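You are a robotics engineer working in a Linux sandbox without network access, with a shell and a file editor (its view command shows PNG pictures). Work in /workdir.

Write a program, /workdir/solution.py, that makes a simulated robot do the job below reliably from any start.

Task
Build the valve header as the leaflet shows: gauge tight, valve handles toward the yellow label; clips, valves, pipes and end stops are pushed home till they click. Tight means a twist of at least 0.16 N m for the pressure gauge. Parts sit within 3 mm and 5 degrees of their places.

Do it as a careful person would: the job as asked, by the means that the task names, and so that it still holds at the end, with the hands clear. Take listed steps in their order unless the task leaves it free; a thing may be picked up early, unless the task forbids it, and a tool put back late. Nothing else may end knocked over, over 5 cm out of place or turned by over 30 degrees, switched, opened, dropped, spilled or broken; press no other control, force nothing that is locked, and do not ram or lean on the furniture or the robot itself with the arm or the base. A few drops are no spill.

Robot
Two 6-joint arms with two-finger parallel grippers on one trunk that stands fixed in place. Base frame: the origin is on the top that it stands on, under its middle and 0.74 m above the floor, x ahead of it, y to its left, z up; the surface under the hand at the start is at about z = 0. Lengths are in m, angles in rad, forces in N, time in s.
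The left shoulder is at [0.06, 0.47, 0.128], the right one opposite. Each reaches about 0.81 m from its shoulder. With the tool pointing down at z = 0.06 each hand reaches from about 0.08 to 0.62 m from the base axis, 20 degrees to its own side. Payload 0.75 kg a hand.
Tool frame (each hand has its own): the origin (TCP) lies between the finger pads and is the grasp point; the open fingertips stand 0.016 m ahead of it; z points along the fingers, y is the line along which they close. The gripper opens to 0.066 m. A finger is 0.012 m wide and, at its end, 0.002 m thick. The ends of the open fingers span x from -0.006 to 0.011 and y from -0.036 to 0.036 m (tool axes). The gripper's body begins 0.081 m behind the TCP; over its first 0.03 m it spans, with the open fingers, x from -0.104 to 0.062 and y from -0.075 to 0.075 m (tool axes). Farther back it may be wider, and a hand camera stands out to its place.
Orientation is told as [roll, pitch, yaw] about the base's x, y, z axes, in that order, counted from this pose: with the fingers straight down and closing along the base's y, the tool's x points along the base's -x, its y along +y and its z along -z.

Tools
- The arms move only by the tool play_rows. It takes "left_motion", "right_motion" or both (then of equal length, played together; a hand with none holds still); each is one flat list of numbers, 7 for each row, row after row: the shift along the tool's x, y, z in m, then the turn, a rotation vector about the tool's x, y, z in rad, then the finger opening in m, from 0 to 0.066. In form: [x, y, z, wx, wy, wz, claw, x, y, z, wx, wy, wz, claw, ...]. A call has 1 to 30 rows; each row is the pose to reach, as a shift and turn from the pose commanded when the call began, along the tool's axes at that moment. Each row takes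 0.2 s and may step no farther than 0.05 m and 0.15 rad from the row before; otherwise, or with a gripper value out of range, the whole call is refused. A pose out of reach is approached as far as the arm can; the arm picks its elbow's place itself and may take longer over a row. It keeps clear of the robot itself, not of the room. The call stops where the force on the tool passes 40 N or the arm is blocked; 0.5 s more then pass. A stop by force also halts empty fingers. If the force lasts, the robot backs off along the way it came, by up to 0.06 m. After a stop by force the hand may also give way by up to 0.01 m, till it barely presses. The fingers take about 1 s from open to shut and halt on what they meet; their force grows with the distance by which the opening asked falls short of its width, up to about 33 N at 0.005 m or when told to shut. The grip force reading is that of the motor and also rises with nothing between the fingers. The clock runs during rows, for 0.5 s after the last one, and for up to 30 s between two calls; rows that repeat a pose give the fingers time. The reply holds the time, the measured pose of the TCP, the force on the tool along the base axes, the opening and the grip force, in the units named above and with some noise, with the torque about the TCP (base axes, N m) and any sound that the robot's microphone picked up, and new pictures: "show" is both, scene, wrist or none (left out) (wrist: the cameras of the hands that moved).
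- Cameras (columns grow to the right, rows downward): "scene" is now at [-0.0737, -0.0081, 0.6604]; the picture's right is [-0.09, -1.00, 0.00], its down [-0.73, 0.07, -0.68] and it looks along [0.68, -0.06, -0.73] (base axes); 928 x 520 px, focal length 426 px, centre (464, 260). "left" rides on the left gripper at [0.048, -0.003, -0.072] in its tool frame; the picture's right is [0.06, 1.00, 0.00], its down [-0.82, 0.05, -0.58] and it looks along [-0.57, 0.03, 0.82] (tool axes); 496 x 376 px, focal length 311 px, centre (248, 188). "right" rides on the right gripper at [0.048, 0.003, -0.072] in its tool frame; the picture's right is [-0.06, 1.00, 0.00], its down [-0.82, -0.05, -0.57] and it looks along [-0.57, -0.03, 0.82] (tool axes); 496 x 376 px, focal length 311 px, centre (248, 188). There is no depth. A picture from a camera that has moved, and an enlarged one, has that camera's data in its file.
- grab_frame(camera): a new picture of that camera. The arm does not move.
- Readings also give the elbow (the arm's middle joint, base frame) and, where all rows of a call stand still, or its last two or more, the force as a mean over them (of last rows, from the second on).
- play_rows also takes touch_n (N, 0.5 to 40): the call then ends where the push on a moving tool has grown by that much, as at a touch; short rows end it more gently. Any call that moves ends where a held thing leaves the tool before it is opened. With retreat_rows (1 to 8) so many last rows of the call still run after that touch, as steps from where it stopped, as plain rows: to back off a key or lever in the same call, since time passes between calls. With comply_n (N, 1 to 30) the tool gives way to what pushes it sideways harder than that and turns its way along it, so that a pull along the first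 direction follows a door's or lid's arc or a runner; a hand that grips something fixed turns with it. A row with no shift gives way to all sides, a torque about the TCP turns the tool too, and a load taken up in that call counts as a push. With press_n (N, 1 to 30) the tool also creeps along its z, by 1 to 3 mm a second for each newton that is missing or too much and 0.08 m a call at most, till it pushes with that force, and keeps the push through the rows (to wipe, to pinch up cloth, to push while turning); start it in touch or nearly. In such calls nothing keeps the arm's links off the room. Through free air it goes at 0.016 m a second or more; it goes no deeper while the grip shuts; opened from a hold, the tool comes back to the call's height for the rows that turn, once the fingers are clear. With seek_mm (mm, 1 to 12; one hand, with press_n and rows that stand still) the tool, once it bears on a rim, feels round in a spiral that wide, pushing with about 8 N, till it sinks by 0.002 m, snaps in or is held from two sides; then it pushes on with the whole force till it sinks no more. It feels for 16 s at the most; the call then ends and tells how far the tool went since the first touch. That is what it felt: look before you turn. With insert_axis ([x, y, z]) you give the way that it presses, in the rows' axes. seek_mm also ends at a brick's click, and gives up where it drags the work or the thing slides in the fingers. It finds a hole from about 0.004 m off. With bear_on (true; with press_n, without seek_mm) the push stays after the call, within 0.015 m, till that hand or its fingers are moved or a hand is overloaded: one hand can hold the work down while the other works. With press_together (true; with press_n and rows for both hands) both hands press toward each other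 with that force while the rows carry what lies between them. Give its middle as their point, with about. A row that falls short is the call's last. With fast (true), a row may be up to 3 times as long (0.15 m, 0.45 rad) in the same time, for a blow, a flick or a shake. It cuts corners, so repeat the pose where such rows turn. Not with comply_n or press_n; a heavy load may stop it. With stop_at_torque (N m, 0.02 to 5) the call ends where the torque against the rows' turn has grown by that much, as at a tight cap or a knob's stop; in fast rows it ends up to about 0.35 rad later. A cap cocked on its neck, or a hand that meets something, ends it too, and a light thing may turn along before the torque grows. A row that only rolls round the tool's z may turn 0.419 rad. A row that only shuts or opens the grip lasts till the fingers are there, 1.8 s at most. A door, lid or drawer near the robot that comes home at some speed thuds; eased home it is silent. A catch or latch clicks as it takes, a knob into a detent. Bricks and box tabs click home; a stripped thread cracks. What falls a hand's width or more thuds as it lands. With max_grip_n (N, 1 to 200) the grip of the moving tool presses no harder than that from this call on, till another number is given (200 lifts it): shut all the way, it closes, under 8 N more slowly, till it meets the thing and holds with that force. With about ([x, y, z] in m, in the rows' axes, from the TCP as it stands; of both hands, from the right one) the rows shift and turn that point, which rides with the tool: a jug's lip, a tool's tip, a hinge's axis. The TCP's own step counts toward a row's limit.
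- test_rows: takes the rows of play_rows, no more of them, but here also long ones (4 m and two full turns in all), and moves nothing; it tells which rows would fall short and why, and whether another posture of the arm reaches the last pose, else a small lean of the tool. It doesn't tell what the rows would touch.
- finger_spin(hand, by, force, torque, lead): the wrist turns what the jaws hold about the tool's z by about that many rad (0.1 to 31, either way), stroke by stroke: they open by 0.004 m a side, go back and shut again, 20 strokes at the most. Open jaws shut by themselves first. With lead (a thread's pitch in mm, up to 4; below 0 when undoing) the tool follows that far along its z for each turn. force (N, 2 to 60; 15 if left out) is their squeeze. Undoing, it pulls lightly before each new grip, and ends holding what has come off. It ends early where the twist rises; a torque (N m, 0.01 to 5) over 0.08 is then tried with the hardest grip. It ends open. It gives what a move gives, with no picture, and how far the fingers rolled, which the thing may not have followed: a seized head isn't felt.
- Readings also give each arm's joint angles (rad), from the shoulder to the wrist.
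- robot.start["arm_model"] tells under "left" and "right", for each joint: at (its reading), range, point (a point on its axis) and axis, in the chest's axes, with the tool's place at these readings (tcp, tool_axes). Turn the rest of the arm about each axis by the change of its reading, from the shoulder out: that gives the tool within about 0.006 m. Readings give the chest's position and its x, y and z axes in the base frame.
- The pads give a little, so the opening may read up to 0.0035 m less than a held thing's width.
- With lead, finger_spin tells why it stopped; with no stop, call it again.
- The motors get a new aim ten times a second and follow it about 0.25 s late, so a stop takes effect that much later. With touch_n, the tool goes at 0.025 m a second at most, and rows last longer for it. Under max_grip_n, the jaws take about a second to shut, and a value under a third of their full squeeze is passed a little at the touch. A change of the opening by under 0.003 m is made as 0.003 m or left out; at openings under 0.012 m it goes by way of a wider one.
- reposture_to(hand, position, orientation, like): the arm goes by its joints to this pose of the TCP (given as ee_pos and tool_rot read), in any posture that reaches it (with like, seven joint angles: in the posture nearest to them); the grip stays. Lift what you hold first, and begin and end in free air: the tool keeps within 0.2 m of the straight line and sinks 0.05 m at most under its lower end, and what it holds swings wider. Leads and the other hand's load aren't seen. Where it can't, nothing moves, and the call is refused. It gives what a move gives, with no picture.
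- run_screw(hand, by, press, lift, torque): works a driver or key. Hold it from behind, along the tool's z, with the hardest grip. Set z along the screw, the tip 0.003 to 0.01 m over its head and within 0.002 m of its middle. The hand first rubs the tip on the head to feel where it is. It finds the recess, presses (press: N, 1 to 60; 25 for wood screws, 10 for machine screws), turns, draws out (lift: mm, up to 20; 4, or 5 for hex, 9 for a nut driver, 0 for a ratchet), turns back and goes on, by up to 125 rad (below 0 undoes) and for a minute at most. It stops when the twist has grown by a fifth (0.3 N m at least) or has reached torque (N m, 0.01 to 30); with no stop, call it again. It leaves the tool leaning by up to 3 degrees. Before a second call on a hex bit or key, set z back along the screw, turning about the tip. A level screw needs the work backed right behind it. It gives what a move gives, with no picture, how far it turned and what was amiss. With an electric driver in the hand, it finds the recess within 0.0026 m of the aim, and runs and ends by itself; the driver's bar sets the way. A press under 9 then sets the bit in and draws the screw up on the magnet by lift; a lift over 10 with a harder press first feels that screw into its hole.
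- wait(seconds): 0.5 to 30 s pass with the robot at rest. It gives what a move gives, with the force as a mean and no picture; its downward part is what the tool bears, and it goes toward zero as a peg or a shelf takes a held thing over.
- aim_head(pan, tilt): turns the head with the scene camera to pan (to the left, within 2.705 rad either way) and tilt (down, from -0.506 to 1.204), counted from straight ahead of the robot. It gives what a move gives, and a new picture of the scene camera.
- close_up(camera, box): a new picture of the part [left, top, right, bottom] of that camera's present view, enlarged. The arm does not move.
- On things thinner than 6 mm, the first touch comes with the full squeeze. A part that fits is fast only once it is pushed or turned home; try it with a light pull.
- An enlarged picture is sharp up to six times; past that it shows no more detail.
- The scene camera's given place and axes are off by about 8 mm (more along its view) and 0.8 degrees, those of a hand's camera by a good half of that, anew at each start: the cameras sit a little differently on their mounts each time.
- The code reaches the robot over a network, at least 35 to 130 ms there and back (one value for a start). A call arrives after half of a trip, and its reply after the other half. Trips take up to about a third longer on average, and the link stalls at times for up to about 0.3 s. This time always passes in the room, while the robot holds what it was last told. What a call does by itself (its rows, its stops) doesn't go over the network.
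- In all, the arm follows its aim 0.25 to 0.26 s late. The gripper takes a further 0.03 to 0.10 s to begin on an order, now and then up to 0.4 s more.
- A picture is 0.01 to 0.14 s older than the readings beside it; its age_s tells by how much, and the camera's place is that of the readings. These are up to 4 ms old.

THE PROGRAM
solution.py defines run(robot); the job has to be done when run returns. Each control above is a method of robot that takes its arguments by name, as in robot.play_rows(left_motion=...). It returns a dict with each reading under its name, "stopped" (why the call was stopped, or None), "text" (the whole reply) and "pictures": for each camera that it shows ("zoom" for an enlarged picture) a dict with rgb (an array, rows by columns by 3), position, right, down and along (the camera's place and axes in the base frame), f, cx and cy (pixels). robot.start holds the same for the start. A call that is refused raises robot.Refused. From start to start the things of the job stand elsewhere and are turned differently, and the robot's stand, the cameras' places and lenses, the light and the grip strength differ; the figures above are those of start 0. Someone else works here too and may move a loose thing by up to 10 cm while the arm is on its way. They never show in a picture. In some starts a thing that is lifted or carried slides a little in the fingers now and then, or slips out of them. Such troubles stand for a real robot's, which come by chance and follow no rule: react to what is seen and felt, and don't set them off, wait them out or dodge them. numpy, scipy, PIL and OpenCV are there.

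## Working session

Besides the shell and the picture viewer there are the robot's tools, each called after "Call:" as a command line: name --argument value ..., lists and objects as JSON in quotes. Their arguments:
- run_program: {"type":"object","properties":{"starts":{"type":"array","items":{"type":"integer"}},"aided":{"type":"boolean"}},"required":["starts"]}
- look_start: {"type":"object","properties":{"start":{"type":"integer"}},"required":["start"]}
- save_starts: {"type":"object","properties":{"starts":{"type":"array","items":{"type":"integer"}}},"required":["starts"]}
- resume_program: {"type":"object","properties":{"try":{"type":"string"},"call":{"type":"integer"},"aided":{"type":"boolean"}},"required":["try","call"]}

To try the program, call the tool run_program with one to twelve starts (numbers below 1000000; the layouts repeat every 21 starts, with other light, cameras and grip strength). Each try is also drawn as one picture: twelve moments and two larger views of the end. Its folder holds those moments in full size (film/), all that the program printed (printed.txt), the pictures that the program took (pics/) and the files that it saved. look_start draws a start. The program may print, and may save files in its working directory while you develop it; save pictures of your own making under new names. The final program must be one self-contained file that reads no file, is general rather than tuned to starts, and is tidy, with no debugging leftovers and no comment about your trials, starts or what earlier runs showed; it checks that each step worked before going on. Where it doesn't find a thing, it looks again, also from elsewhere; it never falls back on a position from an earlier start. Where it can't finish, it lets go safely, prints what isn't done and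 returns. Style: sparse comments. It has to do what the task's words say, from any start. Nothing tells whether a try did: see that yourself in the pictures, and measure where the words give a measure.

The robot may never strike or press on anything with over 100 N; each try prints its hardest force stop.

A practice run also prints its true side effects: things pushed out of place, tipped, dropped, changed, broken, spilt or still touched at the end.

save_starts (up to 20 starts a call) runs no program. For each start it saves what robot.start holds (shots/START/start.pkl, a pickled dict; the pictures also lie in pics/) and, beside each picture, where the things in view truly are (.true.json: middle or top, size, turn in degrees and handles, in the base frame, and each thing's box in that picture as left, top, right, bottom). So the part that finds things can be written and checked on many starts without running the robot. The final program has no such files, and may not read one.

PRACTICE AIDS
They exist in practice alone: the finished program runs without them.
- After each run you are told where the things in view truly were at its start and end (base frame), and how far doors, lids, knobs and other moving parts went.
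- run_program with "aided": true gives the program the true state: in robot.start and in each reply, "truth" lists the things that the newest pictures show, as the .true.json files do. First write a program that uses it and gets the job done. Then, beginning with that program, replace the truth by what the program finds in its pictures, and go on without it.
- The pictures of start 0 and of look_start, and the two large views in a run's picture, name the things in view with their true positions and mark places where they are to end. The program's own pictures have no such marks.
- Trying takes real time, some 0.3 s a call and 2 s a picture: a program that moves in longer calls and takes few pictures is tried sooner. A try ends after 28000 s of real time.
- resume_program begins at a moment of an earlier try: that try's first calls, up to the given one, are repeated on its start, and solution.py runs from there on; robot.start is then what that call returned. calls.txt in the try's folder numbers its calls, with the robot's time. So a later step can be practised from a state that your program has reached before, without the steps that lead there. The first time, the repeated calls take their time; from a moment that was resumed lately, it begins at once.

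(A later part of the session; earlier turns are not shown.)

```bash
cd /workdir; cat src/a_geom.py src/b_parts.py
```

```text
"""Builds the valve header. Lengths are in mm, poses are 4 x 4 matrices."""
import itertools

import cv2
import numpy as np
from scipy.spatial.transform import Rotation

PI = np.pi
DEG = PI / 180
X, Y, Z = np.eye(3)
RNG = np.random.default_rng(0)


# ---------------------------------------------------------------- geometry

def unit(v):
    return v / (np.linalg.norm(v, axis=-1, keepdims=True) + 1e-12)


def norm(v):
    return float(np.linalg.norm(v))


def rot(w):
    a = norm(w)
    if a < 1e-12:
        return np.eye(3)
    x, y, z = np.asarray(w) / a
    k = np.array([[0, -z, y], [z, 0, -x], [-y, x, 0]])
    return np.eye(3) + np.sin(a) * k + (1 - np.cos(a)) * k @ k


def rotvec(R):
    return Rotation.from_matrix(R[:3, :3]).as_rotvec()


def pose(p=(0, 0, 0), R=None):
    T = np.eye(4)
    T[:3, 3] = p
    if R is not None:
        T[:3, :3] = R
    return T


def turn(w, about=(0, 0, 0)):
    R = rot(w)
    return pose(about - R @ about, R)


def inv(T):
    return pose(-T[:3, :3].T @ T[:3, 3], T[:3, :3].T)


def apply(T, P):
    return np.asarray(P, float) @ T[:3, :3].T + T[:3, 3]


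def shifted(T, v):
    return pose(T[:3, 3] + v, T[:3, :3])


def gap(A, B):
    """Shift and turn, in base axes, that lead from A to B."""
    return B[:3, 3] - A[:3, 3], rotvec(B[:3, :3] @ A[:3, :3].T)


def nudged(T, v, w):
    return pose(T[:3, 3] + v, rot(w) @ T[:3, :3])


def blend(A, B, s):
    v, w = gap(A, B)
    return nudged(A, s * v, s * w)


def angle(a, b):
    return float(np.arccos(np.clip(unit(a) @ unit(b), -1, 1)))


def swing(a, b):
    """The least turn that takes direction a to direction b."""
    return unit(np.cross(a, b)) * angle(a, b)


def frame(z, x):
    z = unit(np.asarray(z, float))
    y = unit(np.cross(z, x))
    return np.c_[np.cross(y, z), y, z]


def heading(a):
    return np.array([np.cos(a), np.sin(a), 0])


# ---------------------------------------------------------------- solids

RED, BLUE, WHITE, BRASS, COPPER, BLACK, GREY, WOOD, PLAIN = range(9)
BOX, ROD, RING = range(3)


def box(x, y, z, stuff):
    lim = np.array([a if np.ndim(a) else (-a, a) for a in (x, y, z)], float)
    lim.sort(axis=1)
    return BOX, np.eye(3), lim.mean(1), np.diff(lim)[:, 0] / 2, stuff


def slab(a, b, across, wide, thick, stuff):
    """A box from a to b that reaches by wide toward across; thick is its span along the third axis."""
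    a, b = np.array(a, float), np.array(b, float)
    R = frame(b - a, across)
    _, _, c, half, _ = box((0, wide), thick, (0, norm(b - a)), stuff)
    return BOX, R, a + R @ c, half, stuff


def rod(r, z0, z1, stuff, at=(0, 0, 0), axis=Z, kind=ROD):
    R = frame(axis, Y if abs(axis[1]) < .9 else X)
    return kind, R, at + axis * (z0 + z1) / 2, np.array([r, r, abs(z1 - z0) / 2]), stuff


def ring(r, z, stuff, **place):
    """A circle that shows in pictures but has no body."""
    return rod(r, z, z, stuff, kind=RING, **place)


class Shape:
    """A set of boxes and cylinders."""

    def __init__(self, solids=(), arrays=None):
        self.arrays = arrays or [np.array(a) for a in zip(*solids)]
        self.kind, self.R, self.c, self.half, self.stuff = self.arrays
        self.marks = None

    def at(self, T):
        out = Shape(arrays=[self.kind, T[:3, :3] @ self.R, apply(T, self.c), self.half, self.stuff])
        out.marks = self.creases()
        return out

    def only(self, keep):
        return Shape(arrays=[a[keep] for a in self.arrays])

    def __add__(self, other):
        if other is None:
            return self
        return Shape(arrays=[np.concatenate(p) for p in zip(self.arrays, other.arrays)])

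    def local(self, P):
        return (P[None] - self.c[:, None]) @ self.R

    def distance(self, P):
        """Signed distance of each point from each solid."""
        L = self.local(P)
        q = np.abs(L) - self.half[:, None]
        k = self.kind != BOX
        q[k, :, 0] = np.hypot(L[k, :, 0], L[k, :, 1]) - self.half[k, :1]
        q[k, :, 1] = -1e3
        d = np.sqrt((np.maximum(q, 0) ** 2).sum(-1)) + np.minimum(q.max(-1), 0)
        d[self.kind == RING] = 1e3
        return d

    def cast(self, eye, P, shrink=0.):
        """First solid on each ray from eye through P, and where (1 is at P)."""
        o = self.local(eye[None]).astype(np.float32)
        d = ((P - eye) @ self.R + 1e-9).astype(np.float32)
        h = np.maximum(self.half - shrink, 1e-3)[:, None].astype(np.float32)
        a, b = (-h - o) / d, (h - o) / d
        lo, hi = np.minimum(a, b), np.maximum(a, b)
        t0 = np.maximum(np.maximum(lo[..., 0], lo[..., 1]), lo[..., 2])
        t1 = np.minimum(np.minimum(hi[..., 0], hi[..., 1]), hi[..., 2])
        k = self.kind == ROD
        o, d = o[k], d[k]
        A = d[..., 0] ** 2 + d[..., 1] ** 2
        mid = -(o[..., 0] * d[..., 0] + o[..., 1] * d[..., 1]) / A
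        room = h[k, :, 0] ** 2 - (o[..., 0] * d[..., 1] - o[..., 1] * d[..., 0]) ** 2 / A
        span = np.where(room > 0, np.sqrt(np.abs(room) / A), -1)
        t0[k], t1[k] = np.maximum(t0[k], mid - span), np.minimum(t1[k], mid + span)
        t0[(t0 > t1) | (t0 < 0) | (self.kind == RING)[:, None]] = np.inf
        first = t0.argmin(0)
        return first, t0[first, np.arange(len(P))]

    def creases(self):
        """Points on the box edges and cylinder rims: solid, place in it, direction."""
        if self.marks is None:
            out = []
            for k, (kind, h) in enumerate(zip(self.kind, self.half)):
                if kind == BOX:
                    for axis, s, t in itertools.product(range(3), (-1, 1), (-1, 1)):
                        u = np.roll([[v, s, t] for v in spread(h[axis])], axis, 1)
                        out.append((np.full(len(u), k), u, np.tile(np.eye(3)[axis], (len(u), 1))))
                    continue
                a = np.linspace(0, 2 * PI, int(np.clip(h[0] * 3, 16, 56)), endpoint=False)
                for s in (-1, 1)[:1 + (kind == ROD)]:
                    out.append((np.full(len(a), k), np.c_[np.cos(a), np.sin(a), 0 * a + s],
                                np.c_[-np.sin(a), np.cos(a), 0 * a]))
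            self.marks = [np.concatenate(a) for a in zip(*out)]
        return self.marks

    def outline(self, eye):
        """The creases and the cylinders' flanks as seen from eye."""
        out = [self.creases()]
        for k in np.flatnonzero(self.kind == ROD):
            o = (eye - self.c[k]) @ self.R[k]
            ratio = self.half[k, 0] / (np.hypot(o[0], o[1]) + 1e-9)
            if ratio < 1:
                v = spread(self.half[k, 2])
                for a in np.arctan2(o[1], o[0]) + np.arccos(ratio) * np.array([-1, 1]):
                    out.append((np.full(len(v), k), heading(a) + np.outer(v, Z), np.tile(Z, (len(v), 1))))
        return [np.concatenate(a) for a in zip(*out)]

    def near(self, p, reach):
        return self.only(self.distance(np.asarray(p, float)[None])[:, 0] < reach)

    def hulls(self):
        a = (np.arange(12) + .5) * PI / 6
        u = np.array([np.c_[np.cos(a), np.sin(a), 0 * a + s] for s in (-1, 1)]).reshape(1, -1, 3)
        u = np.where(self.kind[:, None, None] == BOX, np.sign(u), u)
        return self.c[:, None] + (u * self.half[:, None]) @ self.R.transpose(0, 2, 1)

    def points(self, k, u):
        return self.c[k] + np.einsum('nij,nj->ni', self.R[k], u * self.half[k])


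def spread(half):
    n = int(np.clip(half if half < 16 else 12 + half / 4, 1, 50))
    return (np.arange(n) * 2 + 1) / n - 1


def join(shapes):
    shapes = [s for s in shapes if s is not None]
    return Shape(arrays=[np.concatenate(a) for a in zip(*(s.arrays for s in shapes))]) if shapes else None


# ---------------------------------------------------------------- the parts

BOARD_TOP = 14.
BOARD_X, BOARD_Y = (-105., 225.), 350.
COLOURS = {'blue': BLUE, 'white': WHITE, 'red': RED}
HOLDER_X = {'blue': -55., 'white': 20., 'red': 95.}
SPIGOT_Y = {'blue': 32., 'white': -23., 'red': -78.}
STUD_Y, SADDLE_Y = 86.3, 125.3


def board_shape():
    s = [box(BOARD_X, BOARD_Y, (-BOARD_TOP, 0), WOOD), rod(5, 0, 8, WOOD, np.array([175., 310, 0]))]
    for a in (-1, 1):
        s += [box((56 * a, 68 * a), 30, (0, 8.5), WOOD), box(30, (171 * a, 183 * a), (0, 8.5), WOOD)]
    for x in HOLDER_X.values():
        s += [rod(7, 0, 11, WOOD, np.array([x, -235, 0])), rod(15, 0, 17, WOOD, np.array([x, 235, 0]))]
    return Shape(s)


def mount_shape():
    s = [box(55, 170, (0, 16), WHITE), box((31, 51), 65, (15, 16.1), BRASS)]
    for y in (-SADDLE_Y, SADDLE_Y):
        span = (y - 12.3, y + 12.3)
        s.append(box(22.6, span, (16, 28), BLACK))
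        for a in (-1, 1):
            s += [box((13.5 * a, 19.9 * a), span, (28, 53.5), BLACK), box((15.5 * a, 19.4 * a), span, (52.5, 55.5), BLACK)]
            s += [box((19.9 * a, 22.6 * a), (y + 10.6 * b, y + 12.3 * b), (28, 50.5), BLACK) for b in (-1, 1)]
    return Shape(s)


def header_shape():
    s = [box(12.7, 140, 12.7, BRASS), rod(11.7, -168, -150, BRASS, axis=Y), rod(6.9, 12.7, 24.5, BRASS, STUD_Y * Y)]
    for a in (-1, 1):
        s += [box(16, (140 * a, 149 * a), 14.8, BRASS), box(14.8, (140 * a, 149 * a), 16, BRASS),
              box(14.8, (145 * a, 150 * a), 14.8, BRASS)]
    for y in SPIGOT_Y.values():
        s += [rod(10.3, 12.7, 16, BRASS, y * Y), rod(7.9, 16, 32, COPPER, y * Y), rod(6.9, 31, 33, COPPER, y * Y)]
    return Shape(s)


def clip_shape():
    return Shape([box(22.5, 9.8, (13, 18.8), GREY)] + [box((20.1 * a, 22.5 * a), 9.8, (0, 13), GREY) for a in (-1, 1)])


def gauge_shape():
    return Shape([rod(10.7, 0, 15.5, BRASS), rod(5.4, 15.5, 21, BRASS), rod(25, -8.5, 12, BLACK, 45 * Z, X),
                  rod(23, -10.5, -8, BLACK, 45 * Z, X), rod(23, 11, 12.2, PLAIN, 45 * Z, X)])


def valve_shape(c):
    return Shape([rod(12, .7, 17.5, c), rod(11.3, 0, 1, c), rod(11.3, 17.5, 44.5, BRASS), rod(12, 44.5, 61.3, c),
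                  rod(11.3, 61, 62, c), rod(4.8, 10, 19, BRASS, 31 * Z, X), box((18.3, 25), 5.1, (13.7, 48.3), c),
                  ring(7.8, 0, c), ring(7.8, 62, c)])


def pipe_shape(c):
    return Shape([rod(8, 0, 85, c), ring(5.7, 0, c), ring(5.7, 85, c)])


def stop_shape(c):
    return Shape([rod(12, .5, 3.5, c), rod(12, 3.5, 7.8, PLAIN), rod(12, 7.8, 16, c), rod(12, 16, 19.8, c),
                  rod(10, 19.8, 22, c), ring(8, .5, c)])


def leaflet_shape():
    return Shape([slab([95, 0, 8], [-55, 0, 265], X, -3, (-210, 210), WHITE), box((-97, 90), 210, (0, 4), PLAIN)])


def tray_shape():
    walls = [box(*spans, (0, 26), RED) for a in (-1, 1) for spans in (((56 * a, 60 * a), 60), (60, (56 * a, 60 * a)))]
    return Shape([box(60, 60, (0, 3), RED)] + walls)


BOARD, MOUNT, LEAFLET, TRAY = board_shape(), mount_shape(), leaflet_shape(), tray_shape()
FLIP = turn(PI * Z)


class Part:
    """A loose thing: its shape, the ways it can lie (ups), and the turns that leave it looking the same (twins)."""

    def __init__(self, name, shape, middle, ups, twins=(), colour=None):
        self.name, self.shape, self.middle, self.colour = name, shape, np.array(middle, float), colour
        self.kind = name.split()[-1]
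        self.weight = {'header': 5.3, 'gauge': .7, 'valve': .4}.get(self.kind, 0.)
        self.round = self.kind in ('pipe', 'stop')
        self.twins = np.array([np.eye(4)] + list(twins))
        self.stuffs = [s for s in np.unique(shape.stuff) if s < WOOD]
        P = np.concatenate([shape.points(*shape.outline(d * 1e4)[:2]) for d in (X, Y, X + Y, X - Y)])
        self.skin = P[np.unique(np.round(P / 3.5), axis=0, return_index=True)[1]]
        self.radius = np.linalg.norm(self.skin - self.middle, axis=1).max()
        self.rests = []
        for up in ups:
            R = frame(up, Z if abs(up[2]) < .9 else X).T
            self.rests.append(pose(np.r_[-(R @ self.middle)[:2], -(P @ R[2]).min()], R))
        self.T, self.home = None, False

    def centre(self, T=None):
        return apply(self.T if T is None else T, self.middle)

    def lying(self, step):
        """Its poses on a level top, with the middle over the origin."""
        out = []
        for rest in self.rests:
            whole = step if self.round and abs(rest[2, 2]) > .9 else 180 if self.kind == 'clip' and rest[2, 2] else 360
            out += [turn(a * DEG * Z) @ rest for a in np.arange(0, whole, step)]
        return out


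def make_parts():
    spins = [turn(a * DEG * Z) for a in range(15, 360, 15)]
    parts = [Part('header', header_shape(), (0, -3, 0), (Z, X, -X))]
    for colour, c in COLOURS.items():
        parts.append(Part(colour + ' pipe', pipe_shape(c), 42.5 * Z, (Z, X), spins, colour))
    for colour, c in COLOURS.items():
        parts.append(Part(colour + ' valve', valve_shape(c), (2, 0, 31), ((-.28, .96, 0), Z), [turn(PI * X, 31 * Z)], colour))
    parts.append(Part('gauge', gauge_shape(), 38 * Z, (Z, X, -X)))
    for which in ('first', 'second'):
        parts.append(Part(which + ' clip', clip_shape(), 12 * Z, (Z, -Z, Y, X), [FLIP]))
    for colour, c in COLOURS.items():
        parts.append(Part(colour + ' stop', stop_shape(c), 11 * Z, (Z, -Z, X), spins, colour))
    return parts
```

```bash
cd /workdir; cat src/c_vision.py src/d_arm.py
```

```text
# ---------------------------------------------------------------- pictures

def ramp(v, lo, hi):
    return np.clip((v - lo) / (hi - lo), 0, 1)


def stuff_maps(rgb):
    """How much each pixel looks like each material, from 0 to 1."""
    rgb = cv2.GaussianBlur(rgb, (0, 0), .8)
    h, s, v = cv2.split(cv2.cvtColor(rgb, cv2.COLOR_RGB2HSV))
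    r, g, b = cv2.split(rgb + .005)
    h = np.where(h > 300, h - 360, h)
    lit = ramp(v * s, .03, .09)
    return {
        RED: ramp(s, .45, .62) * ramp(h, 16, 9) * ramp(h, -40, -25) * lit,
        BLUE: ramp(s, .35, .52) * ramp(h, 195, 205) * ramp(h, 260, 245) * lit,
        WHITE: ramp(s, .25, .14) * ramp(v, .38, .65) * ramp(r / g, .92, .98),
        BRASS: np.maximum(ramp(s, .54, .7) * ramp(h, 27, 33) * lit, ramp(v, .88, .95) * ramp(h, 43, 47) * ramp(s, .25, .36)) * ramp(h, 68, 58),
        COPPER: ramp(s, .54, .7) * ramp(h, 8, 14) * ramp(h, 33, 27) * lit,
        BLACK: ramp(v, .38, .22) * ramp(v * s, .16, .09),
        GREY: ramp(v * s, .16, .09) * np.maximum(ramp(b / g - .025 * ramp(v, .45, .7), .99, 1.025) * ramp(v, .85, .72), ramp(v, .45, .3)),
    }


def sample(image, uv):
    uv = uv.astype(np.float32)
    return cv2.remap(image, uv[..., 0], uv[..., 1], cv2.INTER_LINEAR, borderMode=cv2.BORDER_REPLICATE)


def white_balance(rgb):
    """Gains that give the board's plywood its usual tint."""
    c = rgb[::3, ::3].reshape(-1, 3) + 1e-3
    g, b = c[:, 1] / c[:, 0], c[:, 2] / c[:, 0]
    wood = (c[:, 0] > 100) & (c[:, 0] < 250) & (b > .5) & (b < .86) & (g < 1.03) & (g / b > 1.15) & (g / b < 1.45)
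    if wood.mean() < .02:
        return np.ones(3)
    gain = np.array([1, .88 / np.median(g[wood]), .68 / np.median(b[wood])])
    return gain / gain.min()


class View:
    """A picture with its camera; T is the camera's pose in the frame that is fitted in."""

    def __init__(self, picture, gain=1.):
        self.raw = picture['rgb']
        self.rgb = np.minimum(self.raw * (gain / 255.), 1).astype(np.float32)
        self.f = picture['f']
        self.centre = np.array([picture['cx'], picture['cy']]) - .5
        self.size = np.array(self.rgb.shape[1::-1])
        self.told = pose(np.array(picture['position']) * 1e3, frame(picture['along'], picture['right']))
        self.T = self.told
        self.stuff = stuff_maps(self.rgb)
        self.smooth = cv2.GaussianBlur(np.sqrt(self.rgb + .02), (0, 0), .9)
        self.fields = {}

    @property
    def eye(self):
        return self.T[:3, 3]

    def project(self, P):
        L = (P - self.eye) @ self.T[:3, :3]
        return self.centre + self.f * L[..., :2] / np.maximum(L[..., 2:], 1)

    def depth(self, P):
        return (P - self.eye) @ self.T[:3, 2]

    def rays(self, uv):
        d = (np.asarray(uv, float) - self.centre) / self.f
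        return d @ self.T[:3, :2].T + self.T[:3, 2]

    def on_level(self, uv, z):
        d = self.rays(uv)
        return self.eye + d * (z - self.eye[2]) / d[..., 2:]

    def inside(self, uv, margin=3):
        return ((uv > margin) & (uv < self.size - 1 - margin)).all(-1)

    def paint(self, shape, scale):
        """The pixels that a shape covers, in the picture shrunk by scale."""
        mask = np.zeros(np.round(self.size[::-1] / scale).astype(int), np.uint8)
        for P in shape.hulls():
            if self.depth(P).min() > 5:
                uv = np.clip((self.project(P) + .5) / scale - .5, -1e4, 1e4)
                cv2.fillConvexPoly(mask, cv2.convexHull(np.round(uv * 4).astype(np.int32)), 1, shift=2)
        return mask

    def field(self, stuff, blur):
        """Slope of a material's map, or doubled edge direction, about 1 on a clean edge."""
        if (stuff, blur) not in self.fields:
            if stuff is None:
                if blur == 0:
                    gx, gy = (cv2.Sobel(self.smooth, -1, a, 1 - a, scale=1 / 8) for a in (1, 0))
                    xx, yy, xy = ((a * b).sum(-1) for a, b in ((gx, gx), (gy, gy), (gx, gy)))
                    out = np.dstack([xx - yy, 2 * xy]) / (xx + yy + 4e-4)[..., None]
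                else:
                    out = cv2.GaussianBlur(self.field(None, 0), (0, 0), blur) * (.5 + blur / 2)
            else:
                m = cv2.GaussianBlur(self.stuff[stuff], (0, 0), blur)
                out = np.dstack([cv2.Sobel(m, -1, a, 1 - a, scale=(blur + .3) * 2.5 / 8) for a in (1, 0)])
            self.fields[stuff, blur] = out
        return self.fields[stuff, blur]


class Edges:
    """The visible edge points of a shape in a view, with the material on either side."""

    def __init__(self, view, shape, others=None, most=500):
        self.view = view
        k, u, d = shape.outline(view.eye)
        P = shape.points(k, u)
        keep = np.flatnonzero(view.inside(view.project(P)) & (view.depth(P) > 15))
        keep = keep[shape.cast(view.eye, P[keep], .08)[1] > 1 - .4 / view.depth(P[keep])]
        if len(keep) > 1.5 * most:
            keep = keep[np.linspace(0, len(keep) - 1, int(1.5 * most)).astype(int)]
        k, u, d, P = k[keep], u[keep], d[keep], P[keep]
        uv, z = view.project(P), view.depth(P)
        t = view.project(P + .1 * np.einsum('nij,nj->ni', shape.R[k], d)) - uv
        n = unit(np.c_[-t[:, 1], t[:, 0]])
        good = np.linalg.norm(t, axis=1) * z / view.f > .02
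        whole = shape + others
        sides = []
        for s in (-1, 1):
            first, far = whole.cast(view.eye, view.eye + view.rays(uv + 2 * s * n) * z[:, None])
            sides.append(np.where(np.isfinite(far), whole.stuff[first], -1))
            good &= ~((first >= len(shape.kind)) & (far < 1 - 6 / z))
        self.k, self.u, self.P, self.uv, self.z, self.n = (a[good] for a in (k, u, P, uv, z, n))
        self.behind, self.ahead = sides[0][good], sides[1][good]
        self.border = self.behind != self.ahead
        self.count = len(self.P)

    def slope(self, about):
        """Pixel shift of each point for a shift and a turn of the shape about a point."""
        R = self.view.T[:3, :3]
        xy = (self.uv - self.view.centre) / self.view.f
        J = (R.T[None, :2] - xy[..., None] * R[:, 2]) * (self.view.f / self.z)[:, None, None]
        return np.concatenate([J, np.cross((self.P - about)[:, None], J)], -1)

    def support(self, uv, blur, pick=slice(None)):
        """How well the picture shows these edges at the places uv (points by tries by 2)."""
        n, behind, ahead = self.n[pick], self.behind[pick], self.ahead[pick]
        n = n.astype(np.float32)[:, None]
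        e = sample(self.view.field(None, blur), uv)
        plain = e[..., 0] * (n[..., 0] ** 2 - n[..., 1] ** 2) + e[..., 1] * 2 * n[..., 0] * n[..., 1]
        out = .4 * np.clip(plain, -.3, 1)
        signed, count = np.zeros_like(out), np.zeros((len(out), 1), np.float32)
        for stuff in self.view.stuff:
            sign = (ahead == stuff).astype(np.float32) - (behind == stuff)
            i = np.flatnonzero(sign)
            if len(i):
                g = sample(self.view.field(stuff, blur), uv[i])
                signed[i] += sign[i, None] * (g[..., 0] * n[i, :, 0] + g[..., 1] * n[i, :, 1])
                count[i] += 1
        return out + .6 * np.clip(signed / np.sqrt(np.maximum(count, 1)), -.5, 1)

    def measure(self, reach):
        """Offset along the normal to the likeliest edge near each point, and its weight."""
        steps = np.arange(-np.ceil(reach) - 1, np.ceil(reach) + 1.1, .5)
        uv = self.uv[:, None] + steps[:, None] * self.n[:, None]
        colour = sample(self.view.smooth, uv)
        g = np.linalg.norm(colour[:, 2:] - colour[:, :-2], axis=-1)
        fit = np.maximum(self.support(uv[:, 2:-2], 1.5), 0)
        mid = g[:, 1:-1]
        merit = fit * mid / (mid + .02) * ((mid >= g[:, 2:]) & (mid >= g[:, :-2]))
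        i = (merit * np.exp(-(steps[2:-2] / reach) ** 2)).argmax(1)
        j = np.arange(self.count)
        a, b, c = g[j, i], g[j, i + 1], g[j, i + 2]
        return steps[i + 2] + .25 * np.clip((c - a) / (2 * b - a - c + 1e-9), -1, 1), merit[j, i]


def leeway(shift, spin, axes=np.eye(3)):
    """Six columns that span the likely shifts (mm) and turns (degrees) along the given axes."""
    S = np.zeros((6, 6))
    S[:3, :3] = axes[:3, :3] * shift
    S[3:, 3:] = axes[:3, :3] * spin * DEG
    return S


class Fit:
    """Pose of a shape from its edges in one or more views, starting from a guess T and a leeway."""

    def __init__(self, views, shape, T, S, others=None, about=(0, 0, 0), search=True, tries=500):
        self.views, self.shape, self.others, self.S = views, shape, others, S
        self.start, self.about = T, apply(T, about)
        self.x = np.zeros(6)
        self.score, self.count, self.matched, self.cov = 0., 0, 0., S @ S.T
        if search:
            self.search(tries)
        self.refine((5, 3, 2, 1.5) if search else (7, 4, 2.5, 1.5))

    @property
    def T(self):
        m = self.S @ self.x
        return shifted(turn(m[3:], self.about), m[:3]) @ self.start

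    def edges(self, most=500):
        shape = self.shape.at(self.T)
        found = [Edges(v, shape, self.others, most) for v in self.views]
        pivot = self.about + (self.S @ self.x)[:3]
        return [(e, e.slope(pivot) @ self.S) for e in found if e.count]

    def search(self, tries):
        swarm, shrink = None, 1.
        for blur in (12, 6, 6, 3, 3, 1.5):
            seen = self.edges(130)
            if not seen:
                return
            J = np.concatenate([j for _, j in seen])
            size = np.sqrt((J ** 2).sum(1).mean(0)) + 1e-6
            if swarm is None:
                if blur > 3 and size.max() < 1.2 * blur:
                    continue
                swarm = RNG.normal(size=(3 * tries, 6))
            else:
                jitter = RNG.normal(size=(tries, 6)) * np.minimum(.7 * blur / size, shrink)
                jitter[:len(swarm)] = 0
                swarm = np.resize(swarm, (tries, 6)) + jitter
            shrink *= .7
            score = 0
            for e, j in seen:
                uv = e.uv[:, None] + (j @ (swarm - self.x).T).transpose(0, 2, 1)
                score = score + e.support(uv, blur).sum(0)
            score = score / len(J) - .004 * (swarm ** 2).sum(1)
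            swarm = swarm[np.argsort(-score)[:tries // 12]]
            self.x = swarm[0].copy()

    def refine(self, reaches):
        for reach in reaches:
            seen = self.edges()
            if not seen:
                self.score, self.count, self.matched = 0., 0, 0.
                return
            J = np.concatenate([np.einsum('ni,nij->nj', e.n, j) for e, j in seen])
            off, merit = (np.concatenate(a) for a in zip(*(e.measure(reach) for e, _ in seen)))
            step = np.zeros(6)
            for _ in range(5):
                miss = off - J @ step
                w = merit / (1 + (miss / (reach / 2.5)) ** 2) ** 2 * min(1, 150 / len(J))
                H = J.T @ (w[:, None] * J) + np.eye(6)
                step = np.linalg.solve(H, J.T @ (w * off) - self.x)
            self.x = self.x + step
        hit = merit * np.exp(-(miss / 1.5) ** 2)
        border = np.concatenate([e.border for e, _ in seen])
        self.count = int(border.sum())
        self.score = float(hit.sum() / (self.count + .4 * (len(J) - self.count) + 10))
        self.matched = float(((hit > .12) & border).sum() / (self.count + 5))
        self.cov = self.S @ np.linalg.inv(H) @ self.S.T


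# ---------------------------------------------------------------- arm model

LEFT, RIGHT = -1, 1
BENT = 1.02
LOW = np.array([-3., -1.78, .58, -3., .22, -3.])
HIGH = np.array([3., 1.19, 3.1, 3., 2.1, 3.])
FLANGE = np.array([[0, 0, 1.], [0, 1, 0], [-1, 0, 0]])
DOWN = np.diag([-1., 1, -1])
UPPER, FORE, TOOL = np.array([60., 0, 300]), 300., 199.7
OPEN = 66.


def shoulder(side):
    return np.array([60., -470 * side, 128])


def stretch(side, p):
    return np.linalg.norm((p - shoulder(side))[..., :2], axis=-1)


def spin(axis, a):
    R = np.zeros(np.shape(a) + (3, 3))
    i, j = (axis + 1) % 3, (axis + 2) % 3
    R[..., axis, axis] = 1
    R[..., i, i] = R[..., j, j] = np.cos(a)
    R[..., j, i], R[..., i, j] = np.sin(a), -np.sin(a)
    return R


def links(side, q):
    """Tool pose, wrist and elbow for joint angles (one set or many)."""
    q = np.moveaxis(q, -1, 0)
    A = spin(2, side * q[0]) @ spin(1, q[1])
    B = A @ spin(1, q[2] - PI / 2)
    C = B @ spin(0, side * q[3]) @ spin(1, q[4]) @ spin(0, side * q[5])
    elbow = shoulder(side) + A @ UPPER
    wrist = elbow + B[..., 0] * FORE
    T = np.zeros(C.shape[:-2] + (4, 4))
    T[..., :3, :3], T[..., :3, 3], T[..., 3, 3] = C @ FLANGE, wrist + C[..., 0] * TOOL, 1
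    return T, wrist, elbow


def forward(side, q):
    return links(side, q)[0]


def inverse(side, T):
    """Joint angles for tool poses, and by how much the stretched arm falls short."""
    C = T[..., :3, :3] @ FLANGE.T
    w = T[..., :3, 3] - C[..., 0] * TOOL - shoulder(side)
    a, r = np.arctan2(w[..., 1], w[..., 0]), np.hypot(w[..., 0], w[..., 1])
    d, upper = np.hypot(r, w[..., 2]), norm(UPPER)
    up = np.arctan2(w[..., 2], r) + np.arccos(np.clip((upper ** 2 + d ** 2 - FORE ** 2) / (2 * upper * d), -1, 1))
    rise = np.arctan2(w[..., 2] - upper * np.sin(up), r - upper * np.cos(up))
    q1 = PI / 2 - up - np.arctan2(UPPER[0], UPPER[2])
    M = np.swapaxes(spin(2, a) @ spin(1, -rise), -1, -2) @ C
    q = np.stack([side * a, q1, PI / 2 - q1 - rise, side * np.arctan2(M[..., 1, 0], -M[..., 2, 0]),
                  np.arccos(np.clip(M[..., 0, 0], -1, 1)), side * np.arctan2(M[..., 0, 1], M[..., 0, 2])], -1)
    return q, np.maximum(d - upper - FORE, 0)


def jacobian(side, q):
    T = forward(side, q + 1e-5 * np.eye(7, 6, -1))
    return np.array([np.r_[gap(T[0], t)] for t in T[1:]]).T * 1e5


def lens(side):
    """The hand camera's stated pose in the tool's axes."""
    return pose([48, 3 * side, -72], frame([-.5749, -.0343 * side, .8175], [-.0598 * side, .9982, 0]))


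def finger_shape(opening, filled=True):
    s = []
    for a in (-1, 1):
        y = a * opening / 2
        s += [box((-1.9, 7.8), (y, y + 1.37 * a), (12, 15), BLACK),
              slab([-1.9, y, 15], [-21.2, y + 5.4 * a, -38.5], X, 6, (0, -1.2 * a), BLACK),
              slab([7.8, y + 1.37 * a, 15], [16.4, y + 21.2 * a, -28.5], -X, 6, (0, -1.2 * a), BLACK)]
        if filled:
            for b in (6, 14, 24, 36, 50, 66):
                span = (y + a * (.1 * b + 1), y + a * min(1 + .45 * b, 25))
                s.append(box((max(-1 - .36 * b, -25), 7 + .25 * b), span, (15 - b, 7 - 1.15 * b), BLACK))
    return Shape(s)


GRIPPER = Shape([box(20, 75, (-101, -81), BLACK), box((-40, 25), 22, (-135, -101), BLACK), box((44, 60), 8, (-88, -73), BLACK),
                 box((-115, -40), 21, (-130, -90), BLACK), box(25, 30, (-210, -135), BLACK)])


def hand_balls():
    """Balls that fill the hand: place in the tool's axes, share of the opening along y, radius."""
    out = []
    for s, b in itertools.product((-1, 1), (1, 5, 10, 16, 23, 31, 41, 53, 67, 82)):
        inner, outer = .08 * b, min(1.6 + .45 * b, 26)
        r = (outer - inner) / 2
        for x in np.linspace(max(-2 - .36 * b, -27) + .8 * r, min(8 + .25 * b, 27) - .8 * r, 3):
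            out.append((x, s * (inner + r), 15.5 - b, s / 2, r))
    out += [(x, y, -91, 0, 15) for x in (-11, 11) for y in np.linspace(-66, 66, 7)]
    out += [(x, 0, z, 0, r) for x, z, r in ((52, -79, 13), (36, -88, 11), (5, -116, 28), (-25, -116, 28), (-60, -112, 24),
                                            (-93, -108, 30), (0, -148, 34), (0, -175, 36), (0, -200, 44))]
    return np.array(out)


HAND = hand_balls()
RADII = np.r_[HAND[:, 4], [46, 40, 36, 36, 36, 40, 52], [42] * 4]
WARY = np.r_[np.clip((15 - HAND[:, 2]) / 16, 0, 8), [10] * 11]


def hand_points(T, opening):
    P = HAND[:, :3] + np.multiply.outer(opening, np.outer(HAND[:, 3], Y))
    return P @ np.swapaxes(T[..., :3, :3], -1, -2) + T[..., None, :3, 3]


def arm_points(side, q, opening):
    T, wrist, elbow = links(side, q)
    fore = [wrist + (elbow - wrist) * s for s in np.linspace(1 / 7, 1, 7)]
    upper = [elbow + (shoulder(side) - elbow) * s for s in (.2, .4, .6, .8)]
    return np.concatenate([hand_points(T, opening), np.stack(fore + upper, -2)], -2)
```

```bash
cd /workdir; cat src/e_bench.py src/f_hand.py
```

```text
# ---------------------------------------------------------------- the bench

TABLE = np.array([[200., -600], [720, 600]])
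FOUND = .42


class Bench:
    """Where everything is, as last seen."""

    def __init__(self):
        self.board = self.mount = None
        self.clutter = []
        self.parts = make_parts()

    def __getitem__(self, name):
        return next(p for p in self.parts if p.name == name)

    def base(self):
        return None if self.board is None else BOARD.at(self.board) + MOUNT.at(self.mount)

    def shape(self, *without):
        placed = [p.shape.at(p.T) for p in self.parts if p.T is not None and p not in without]
        return join([self.base()] + self.clutter + placed)

    def ground(self, p):
        if self.board is None:
            return BOARD_TOP
        x, y, _ = apply(inv(self.board), p)
        if abs(x) < 55 and abs(y) < 170:
            return BOARD_TOP + 16
        return BOARD_TOP * (BOARD_X[0] < x < BOARD_X[1] and abs(y) < BOARD_Y)

    def straddles(self, part, T):
        """Whether a part at T hangs so far over an edge that it may have tipped."""
        c = part.centre(T)
        return len({self.ground(c + .6 * (p - c)) for p in apply(T, part.skin[::7])}) > 1

    def settled(self, part, T, ray):
        """The pose T, slid along the line of sight till the part lies on what is under it."""
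        under = self.base().only(self.base().kind == BOX).near(part.centre(T), part.radius + 40)
        step = ray / abs(ray[2])
        P = apply(T, part.skin)
        for s in np.arange(P[:, 2].min() + 1, -30, -.5):
            if under.distance(P + s * step).min(initial=9) > -1.3:
                break
        return shifted(T, (s - 1) * step)


class Search:
    """Looks for a part in one view, by the colours that the known things leave unexplained."""

    def __init__(self, view, bench, part, hidden=None, near=None):
        self.view, self.bench, self.part, self.near = view, bench, part, near
        self.known = join([bench.shape(part), hidden])
        self.cell = max(1.4, part.radius / 22)
        far = view.depth(view.on_level(view.size / 2, 20)) if near is None else max(view.depth(near), 60)
        self.scale = max(1., self.cell * view.f / far)
        size = tuple(np.round(view.size / self.scale).astype(int))
        self.maps = {s: cv2.resize(view.stuff[s], size, interpolation=cv2.INTER_AREA) for s in part.stuffs}
        self.free = np.ones(size[::-1], np.float32)
        if self.known is not None:
            k = self.known
            top = k.hulls()[..., 2].max(1)
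            flat = (k.stuff == WOOD) | ((top < BOARD_TOP + 18) & (k.half.max(1) > 60) & (k.half.max(1) < 200))
            self.free -= view.paint(k.only(~flat), self.scale)
            for s in self.maps:
                same = (k.stuff == s) | ((s == GREY) & (k.stuff == BLACK))
                self.maps[s] *= self.free * (1 - cv2.dilate(view.paint(k.only(same), self.scale), np.ones((3, 3))))
        self.any = np.max(list(self.maps.values()), 0)

    def seeds(self):
        view, near, blur = self.view, self.near, self.part.radius / self.cell / 2.5
        heat = np.prod([cv2.GaussianBlur(m, (0, 0), blur) for m in self.maps.values()], 0) ** (1 / len(self.maps))
        if len(self.maps) == 1:
            heat = heat - cv2.GaussianBlur(self.any, (0, 0), 2.5 * blur)
        rows, columns = np.nonzero((heat == cv2.dilate(heat, np.ones((int(3 * blur) | 1,) * 2))) & (heat > .02))
        out = []
        for i in np.argsort(-heat[rows, columns]):
            uv = (np.array([columns[i], rows[i]]) + .5) * self.scale - .5
            p = view.on_level(uv, 25)
            if view.rays(uv)[2] < 0 and (p[:2] > TABLE[0]).all() and (p[:2] < TABLE[1] + 15).all():
                if near is None or norm((p - near)[:2]) < self.part.radius + 15:
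                    out.append(uv)
        return out[:4]

    def match(self, T, reach):
        """How well the colours agree with the part at T, at the best shift within reach cells."""
        view, shape = self.view, self.part.shape.at(T)
        uv = (view.project(shape.hulls().reshape(-1, 3)) + .5) / self.scale - .5
        lo = np.maximum(np.floor(uv.min(0)) - 3, -reach).astype(int)
        hi = np.minimum(np.ceil(uv.max(0)) + 4, np.array(self.free.shape[::-1]) + reach).astype(int)
        if (hi - lo).min() < 4:
            return -1., np.zeros(2)
        grid = np.dstack(np.meshgrid(np.arange(lo[0], hi[0]), np.arange(lo[1], hi[1])))
        first, far = shape.cast(view.eye, view.eye + view.rays((grid.reshape(-1, 2) + .5) * self.scale - .5))
        label = np.where(np.isfinite(far), shape.stuff[first], -1).reshape(grid.shape[:2])
        inside = (label >= 0) & (label < WOOD)
        rim = (cv2.dilate((label >= 0).astype(np.uint8), np.ones((7, 7))) > 0) & (label < 0)

        def total(image, template):
            window = cv2.warpAffine(image, np.c_[np.eye(2), reach - lo], tuple(hi - lo + 2 * reach), flags=cv2.INTER_NEAREST)
            return cv2.matchTemplate(window, template.astype(np.float32), cv2.TM_CCORR)

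        score = sum(total(m, label == s) for s, m in self.maps.items()) - .25 * total(self.free, inside)
        shown = inside.sum() if reach else .3 * inside.sum() + .7 * total(self.free, inside)
        score = score / (shown + 1) - .6 * total(self.any, rim) / (rim.sum() + 1)
        _, best, _, at = cv2.minMaxLoc(score.astype(np.float32))
        return best, (np.array(at) - reach) * self.scale

    def placed(self, rest, uv):
        height = self.part.centre(rest)[2]
        level = self.bench.ground(self.view.on_level(uv, BOARD_TOP + height))
        return shifted(rest, self.view.on_level(uv, level + height) - height * Z)

    def polish(self, T, shift=2., spin=7.):
        """The part's pose near T, and how sure that is."""
        part, view = self.part, self.view
        tilt = 10 if self.bench.straddles(part, T) and part.radius < 100 else 1.5
        S = leeway([shift, shift, .3], [tilt, tilt, spin])
        fit = Fit([view], part.shape, T, S, self.known, part.middle, tries=200)
        return fit.score + .6 * self.match(fit.T, 0)[0] - .002 * fit.x @ fit.x, fit.T

    def find(self, keep=2):
        step = 7.5 if self.part.radius > 100 else 15
        guesses = []
        for uv in self.seeds():
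            for rest in self.part.lying(step):
                score, shift = self.match(self.placed(rest, uv), 16)
                guesses.append((score, self.placed(rest, uv + shift)))
        guesses.sort(key=lambda g: -g[0])
        chosen = []
        for score, T in guesses:
            alike = [C for C in chosen if norm(C[2, :3] - T[2, :3]) < .1]
            if score > max(.08, .55 * guesses[0][0]) and len(alike) < keep and all(unlike(self.part, T, C) > 1 for C in chosen):
                chosen.append(T)
        return max((self.polish(T, self.cell * 1.5, step / 2) for T in chosen), key=lambda f: f[0], default=(0., None))


def unlike(part, A, B):
    """How far two poses of a part differ; 1 is 10 mm or 35 degrees."""
    turned = np.arccos(np.clip((np.einsum('ij,nij->n', A[:3, :3], (B @ part.twins)[:, :3, :3]).max() - 1) / 2, -1, 1))
    return max(norm(part.centre(A) - part.centre(B)) / 10, turned / (35 * DEG))


# ---------------------------------------------------------------- one arm

SAG = np.array([0, 45, 23, 90, 60, 0]) * 1e-3
PLAY = np.array([5, 7, 7, 2.5, 2.6, 8]) * 1e-3
RUB = np.array([0, .26, .25, 0, 0, 0])
STIFFNESS = np.array([150, 195, 215, 50, 70, 15]) * 1e3
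HEAVY, LOADED_REACH = 3., 650.
MIDDLE = np.array([425., 0, 14])


class Trouble(Exception):
    """A step went wrong and has to be looked at anew."""


class Hand:
    """One arm. Joint angles are as read, poses are true ones, by what the hand camera has shown."""

    def __init__(self, robot, side):
        self.robot, self.side = robot, side
        self.name = 'left' if side == LEFT else 'right'
        self.take(robot.start)
        self.aim, self.opening = self.read, OPEN
        self.lens, self.gain = lens(side), 1.
        self.trim = np.zeros((2, 6))
        self.held, self.grip, self.load = None, None, 0.
        self.heard = ''
        # joint offsets, the bench's shift and turn, and what is left at the tool
        self.error = np.zeros(16)
        self.doubt = np.diag(np.r_[[2 * DEG] * 6, 8, 8, 5, .5 * DEG, [1] * 3, [.35 * DEG] * 3] ** 2)
        self.seen_at = self.q

    def take(self, reply):
        get = lambda key: np.array(reply[f'{self.name}_{key}'], float)
        self.read = pose(get('ee_pos') * 1e3, Rotation.from_euler('xyz', get('tool_rot')).as_matrix() @ DOWN)
        self.q = inverse(self.side, self.read)[0]
        self.width, self.force, self.torque = float(get('width')) * 1e3, get('force'), get('torque')
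        self.reply = reply

    def frames(self, error):
        return shifted(turn(error[9] * Z, MIDDLE), error[6:9]), pose(error[10:13], rot(error[13:]))

    def pose(self, q=None, error=None):
        error = self.error if error is None else error
        world, tool = self.frames(error)
        return world @ forward(self.side, (self.q if q is None else q) + error[:6]) @ tool

    def solve(self, T):
        """Joint angles for tool poses, and the room that is left to the limits (below 0 is out of reach)."""
        world, tool = self.frames(self.error)
        q, short = inverse(self.side, inv(world) @ T @ inv(tool))
        q = q - self.error[:6]
        q[..., 3::2] = (q[..., 3::2] + PI) % (2 * PI) - PI
        return q, np.minimum(q - LOW, HIGH - q).min(-1) - short / 100

    def points(self, q, opening):
        return apply(self.frames(self.error)[0], arm_points(self.side, q + self.error[:6], opening))

    def shape(self):
        T = self.pose()
        _, wrist, elbow = links(self.side, self.q + self.error[:6])
        arm = [rod(32, -20, norm(b - a), BLACK, a, unit(b - a)) for a, b in ((wrist, elbow), (elbow, shoulder(self.side)))]
        return (finger_shape(self.width) + GRIPPER).at(T) + Shape(arm)

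    def slope(self, q):
        T = self.pose(q)
        return np.array([np.r_[gap(T, self.pose(q, self.error + e))] for e in 1e-5 * np.eye(16)]).T * 1e5

    def leeway(self):
        """How far the tool may be from where it is thought to be, after the way since the last look."""
        fade = np.exp(-norm(self.q - self.seen_at) / 1.5)
        self.seen_at = self.q
        self.error[10:] *= fade
        keep = np.r_[np.ones(10), np.full(6, fade)]
        self.doubt = self.doubt * np.outer(keep, keep) + np.diag((1 - keep ** 2) * np.r_[np.zeros(10), [1] * 3, [.35 * DEG] * 3] ** 2)
        H = self.slope(self.q)
        return np.linalg.cholesky(H @ self.doubt @ H.T + np.diag([.5] * 3 + [.2 * DEG] * 3) ** 2)

    def correct(self, T, cov):
        for _ in range(2):
            H = self.slope(self.q)
            K = self.doubt @ H.T @ np.linalg.inv(H @ self.doubt @ H.T + cov)
            if _ == 0:
                before = self.error
            self.error = before + K @ (np.r_[gap(self.pose(), T)] + H @ (self.error - before))
        self.doubt = self.doubt - K @ H @ self.doubt

    def command(self, q, way, force):
        """What to ask of the soft joints so that they come to q, going this way and exerting this force."""
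        T = forward(self.side, q[:, None] + 1e-4 * np.eye(7, 6, -1))
        tip, body = T[..., :3, 3], T[..., 2, 3] - 100 * T[..., 2, 2]
        lever = (body[:, :1] - body[:, 1:]) * 10
        torque = np.einsum('nji,ni->nj', (tip[:, 1:] - tip[:, :1]) * 1e4, np.broadcast_to(force + self.load * Z, (len(q), 3)))
        trim = self.trim.mean(0) + way * (self.trim[1] - self.trim[0]) / 2
        twist = torque / STIFFNESS - SAG * lever
        return q + twist + way * (PLAY + RUB * np.abs(twist)) + trim

    def send(self, aims, opening=None, **options):
        """Plays commanded poses; tells why the robot stopped, if it did."""
        self.opening = self.opening if opening is None else float(np.clip(opening, 0, OPEN))
        rows, last = [], self.aim
        for T in aims:
            v, w = gap(last, T)
            n = int(max(norm(v) / 48, norm(w) / .145)) + 1
            rows += [blend(last, T, i / n) for i in range(1, n)] + [T]
            last = T
        for i in range(0, len(rows), 30):
            steps = [inv(self.aim) @ T for T in rows[i:i + 30]]
            motion = [float(v) for D in steps for v in (*D[:3, 3] / 1e3, *rotvec(D), self.opening / 1e3)]
            reply = self.robot.play_rows(**{self.name + '_motion': motion}, **options)
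            self.take(reply)
            self.heard += sound(reply)
            self.aim = rows[i:i + 30][-1]
            why = reply['stopped'] or next((key for key in reply if 'out of reach' in key), None)
            if why:
                self.aim = forward(self.side, self.command(self.q[None], 0, 0)[0])
                return why

    def follow(self, path, opening=None, learn=True, **options):
        """Goes along joint angles and leaves the joints at rest in the middle of their friction."""
        path = np.array(path)
        steps = np.diff(np.vstack([self.q, path]), axis=0)
        way = np.zeros_like(steps)
        for i, step in enumerate(steps):
            way[i] = np.where(np.abs(step) > 2e-4, np.sign(step), way[i - 1])
        moved = np.abs(path - self.q).max(0) > 4e-4
        way *= moved
        self.trim *= np.exp(-np.abs(steps).sum(0).max() / 2)
        rows = np.vstack([path, path[-1], path[-1]]), np.vstack([way, way[-1], 0 * way[-1]])
        why = self.send(forward(self.side, self.command(*rows, np.zeros(3))), opening, **options)
        if why:
            raise Trouble(why)
        if learn:
            miss = np.clip(path[-1] - self.q, -.012, .012) * moved
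            self.trim += miss * np.where(way[-1] == np.array([[-1], [1]]), .6, .3)

    def straight(self, T, step=25., start=None):
        start = self.pose() if start is None else start
        v, w = gap(start, T)
        n = int(max(norm(v) / step, norm(w) * 250 / step)) + 1
        q, room = self.solve(np.array([blend(start, T, (i + 1) / n) for i in range(n)]))
        if room.min() < -.05 or np.abs(np.diff(np.vstack([self.solve(start)[0], q]), axis=0)).max() > 1:
            raise Trouble('out of reach')
        return q

    def slide(self, T, step=25., **options):
        self.follow(self.straight(T, step), **options)

    def settle(self, T, point=(0, 0, 0), within=.5, tries=5):
        """Brings a point that rides with the tool to its place, by the three big joints; tells what is left."""
        for i in range(tries + 1):
            miss = apply(T, point) - apply(self.pose(), point)
            if norm(miss * [1, 1, .4]) < within or i == tries:
                return miss
            P = (self.pose(self.q + 1e-4 * np.eye(4, 6, -1)) @ np.r_[point, 1])[:, :3]
            step = np.linalg.solve((P[1:] - P[0]).T * 1e4, miss)
            step[np.abs(step) * [550, 250, 300] < .35 * within] = 0
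            self.follow([self.q + np.r_[step, 0, 0, 0]])

    def bear(self, q, force):
        """Asks the joints for these angles and for a downward push on top."""
        way = np.sign(-jacobian(self.side, q)[2] / STIFFNESS * 1e5).round() * (np.abs(jacobian(self.side, q)[2]) > 30)
        return self.send(forward(self.side, self.command(np.array([q, q]), way * (force > 0), -force * Z)))

    def lift(self, height):
        T = shifted(self.pose(), height * Z)
        for _ in range(3):
            self.slide(T, 8)
            if self.pose()[2, 3] > T[2, 3] - 5:
                return
        raise Trouble('the load does not come up')

    def jaws(self, opening, **options):
        why = self.send([self.aim] * 2, opening, **options)
        if why:
            raise Trouble(why)

    def rest_at(self, q):
        """Goes to joint angles that lie in free air, which also makes sure of the commanded pose."""
        self.aim = forward(self.side, q)
        turns = Rotation.from_matrix(self.aim[:3, :3] @ DOWN).as_euler('xyz')
        self.take(self.robot.reposture_to(hand=self.name, position=list(self.aim[:3, 3] / 1e3), orientation=list(turns),
                                          like=list(np.insert(q, 2, 0))))

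    def view(self, around=None, radius=0):
        """A picture by the hand camera, enlarged on a ball if one is given."""
        if around is None:
            picture = self.robot.grab_frame(camera=self.name)['pictures'][self.name]
        else:
            picture = enlarge(self.robot, self.name, self.pose() @ self.lens, self.wide, around, radius, 3)
        view = View(picture, self.gain)
        self.q = inverse(self.side, view.told @ inv(lens(self.side)))[0]
        view.T = self.pose() @ self.lens
        return view


def sound(reply):
    return ' '.join(line for line in reply['text'].lower().splitlines() if 'sound' in line or 'heard' in line)


def enlarge(robot, camera, T, wide, around, radius, most):
    L = apply(inv(T), around)
    centre = wide.centre + wide.f * L[:2] / L[2]
    half = wide.size / 2 * np.clip(2 * radius * wide.f / L[2] / wide.size[1], 1 / most, 1)
    centre = np.clip(centre, half, wide.size - half)
    return robot.close_up(camera=camera, box=[int(round(v)) for v in np.r_[centre - half, centre + half]])['pictures']['zoom']
```

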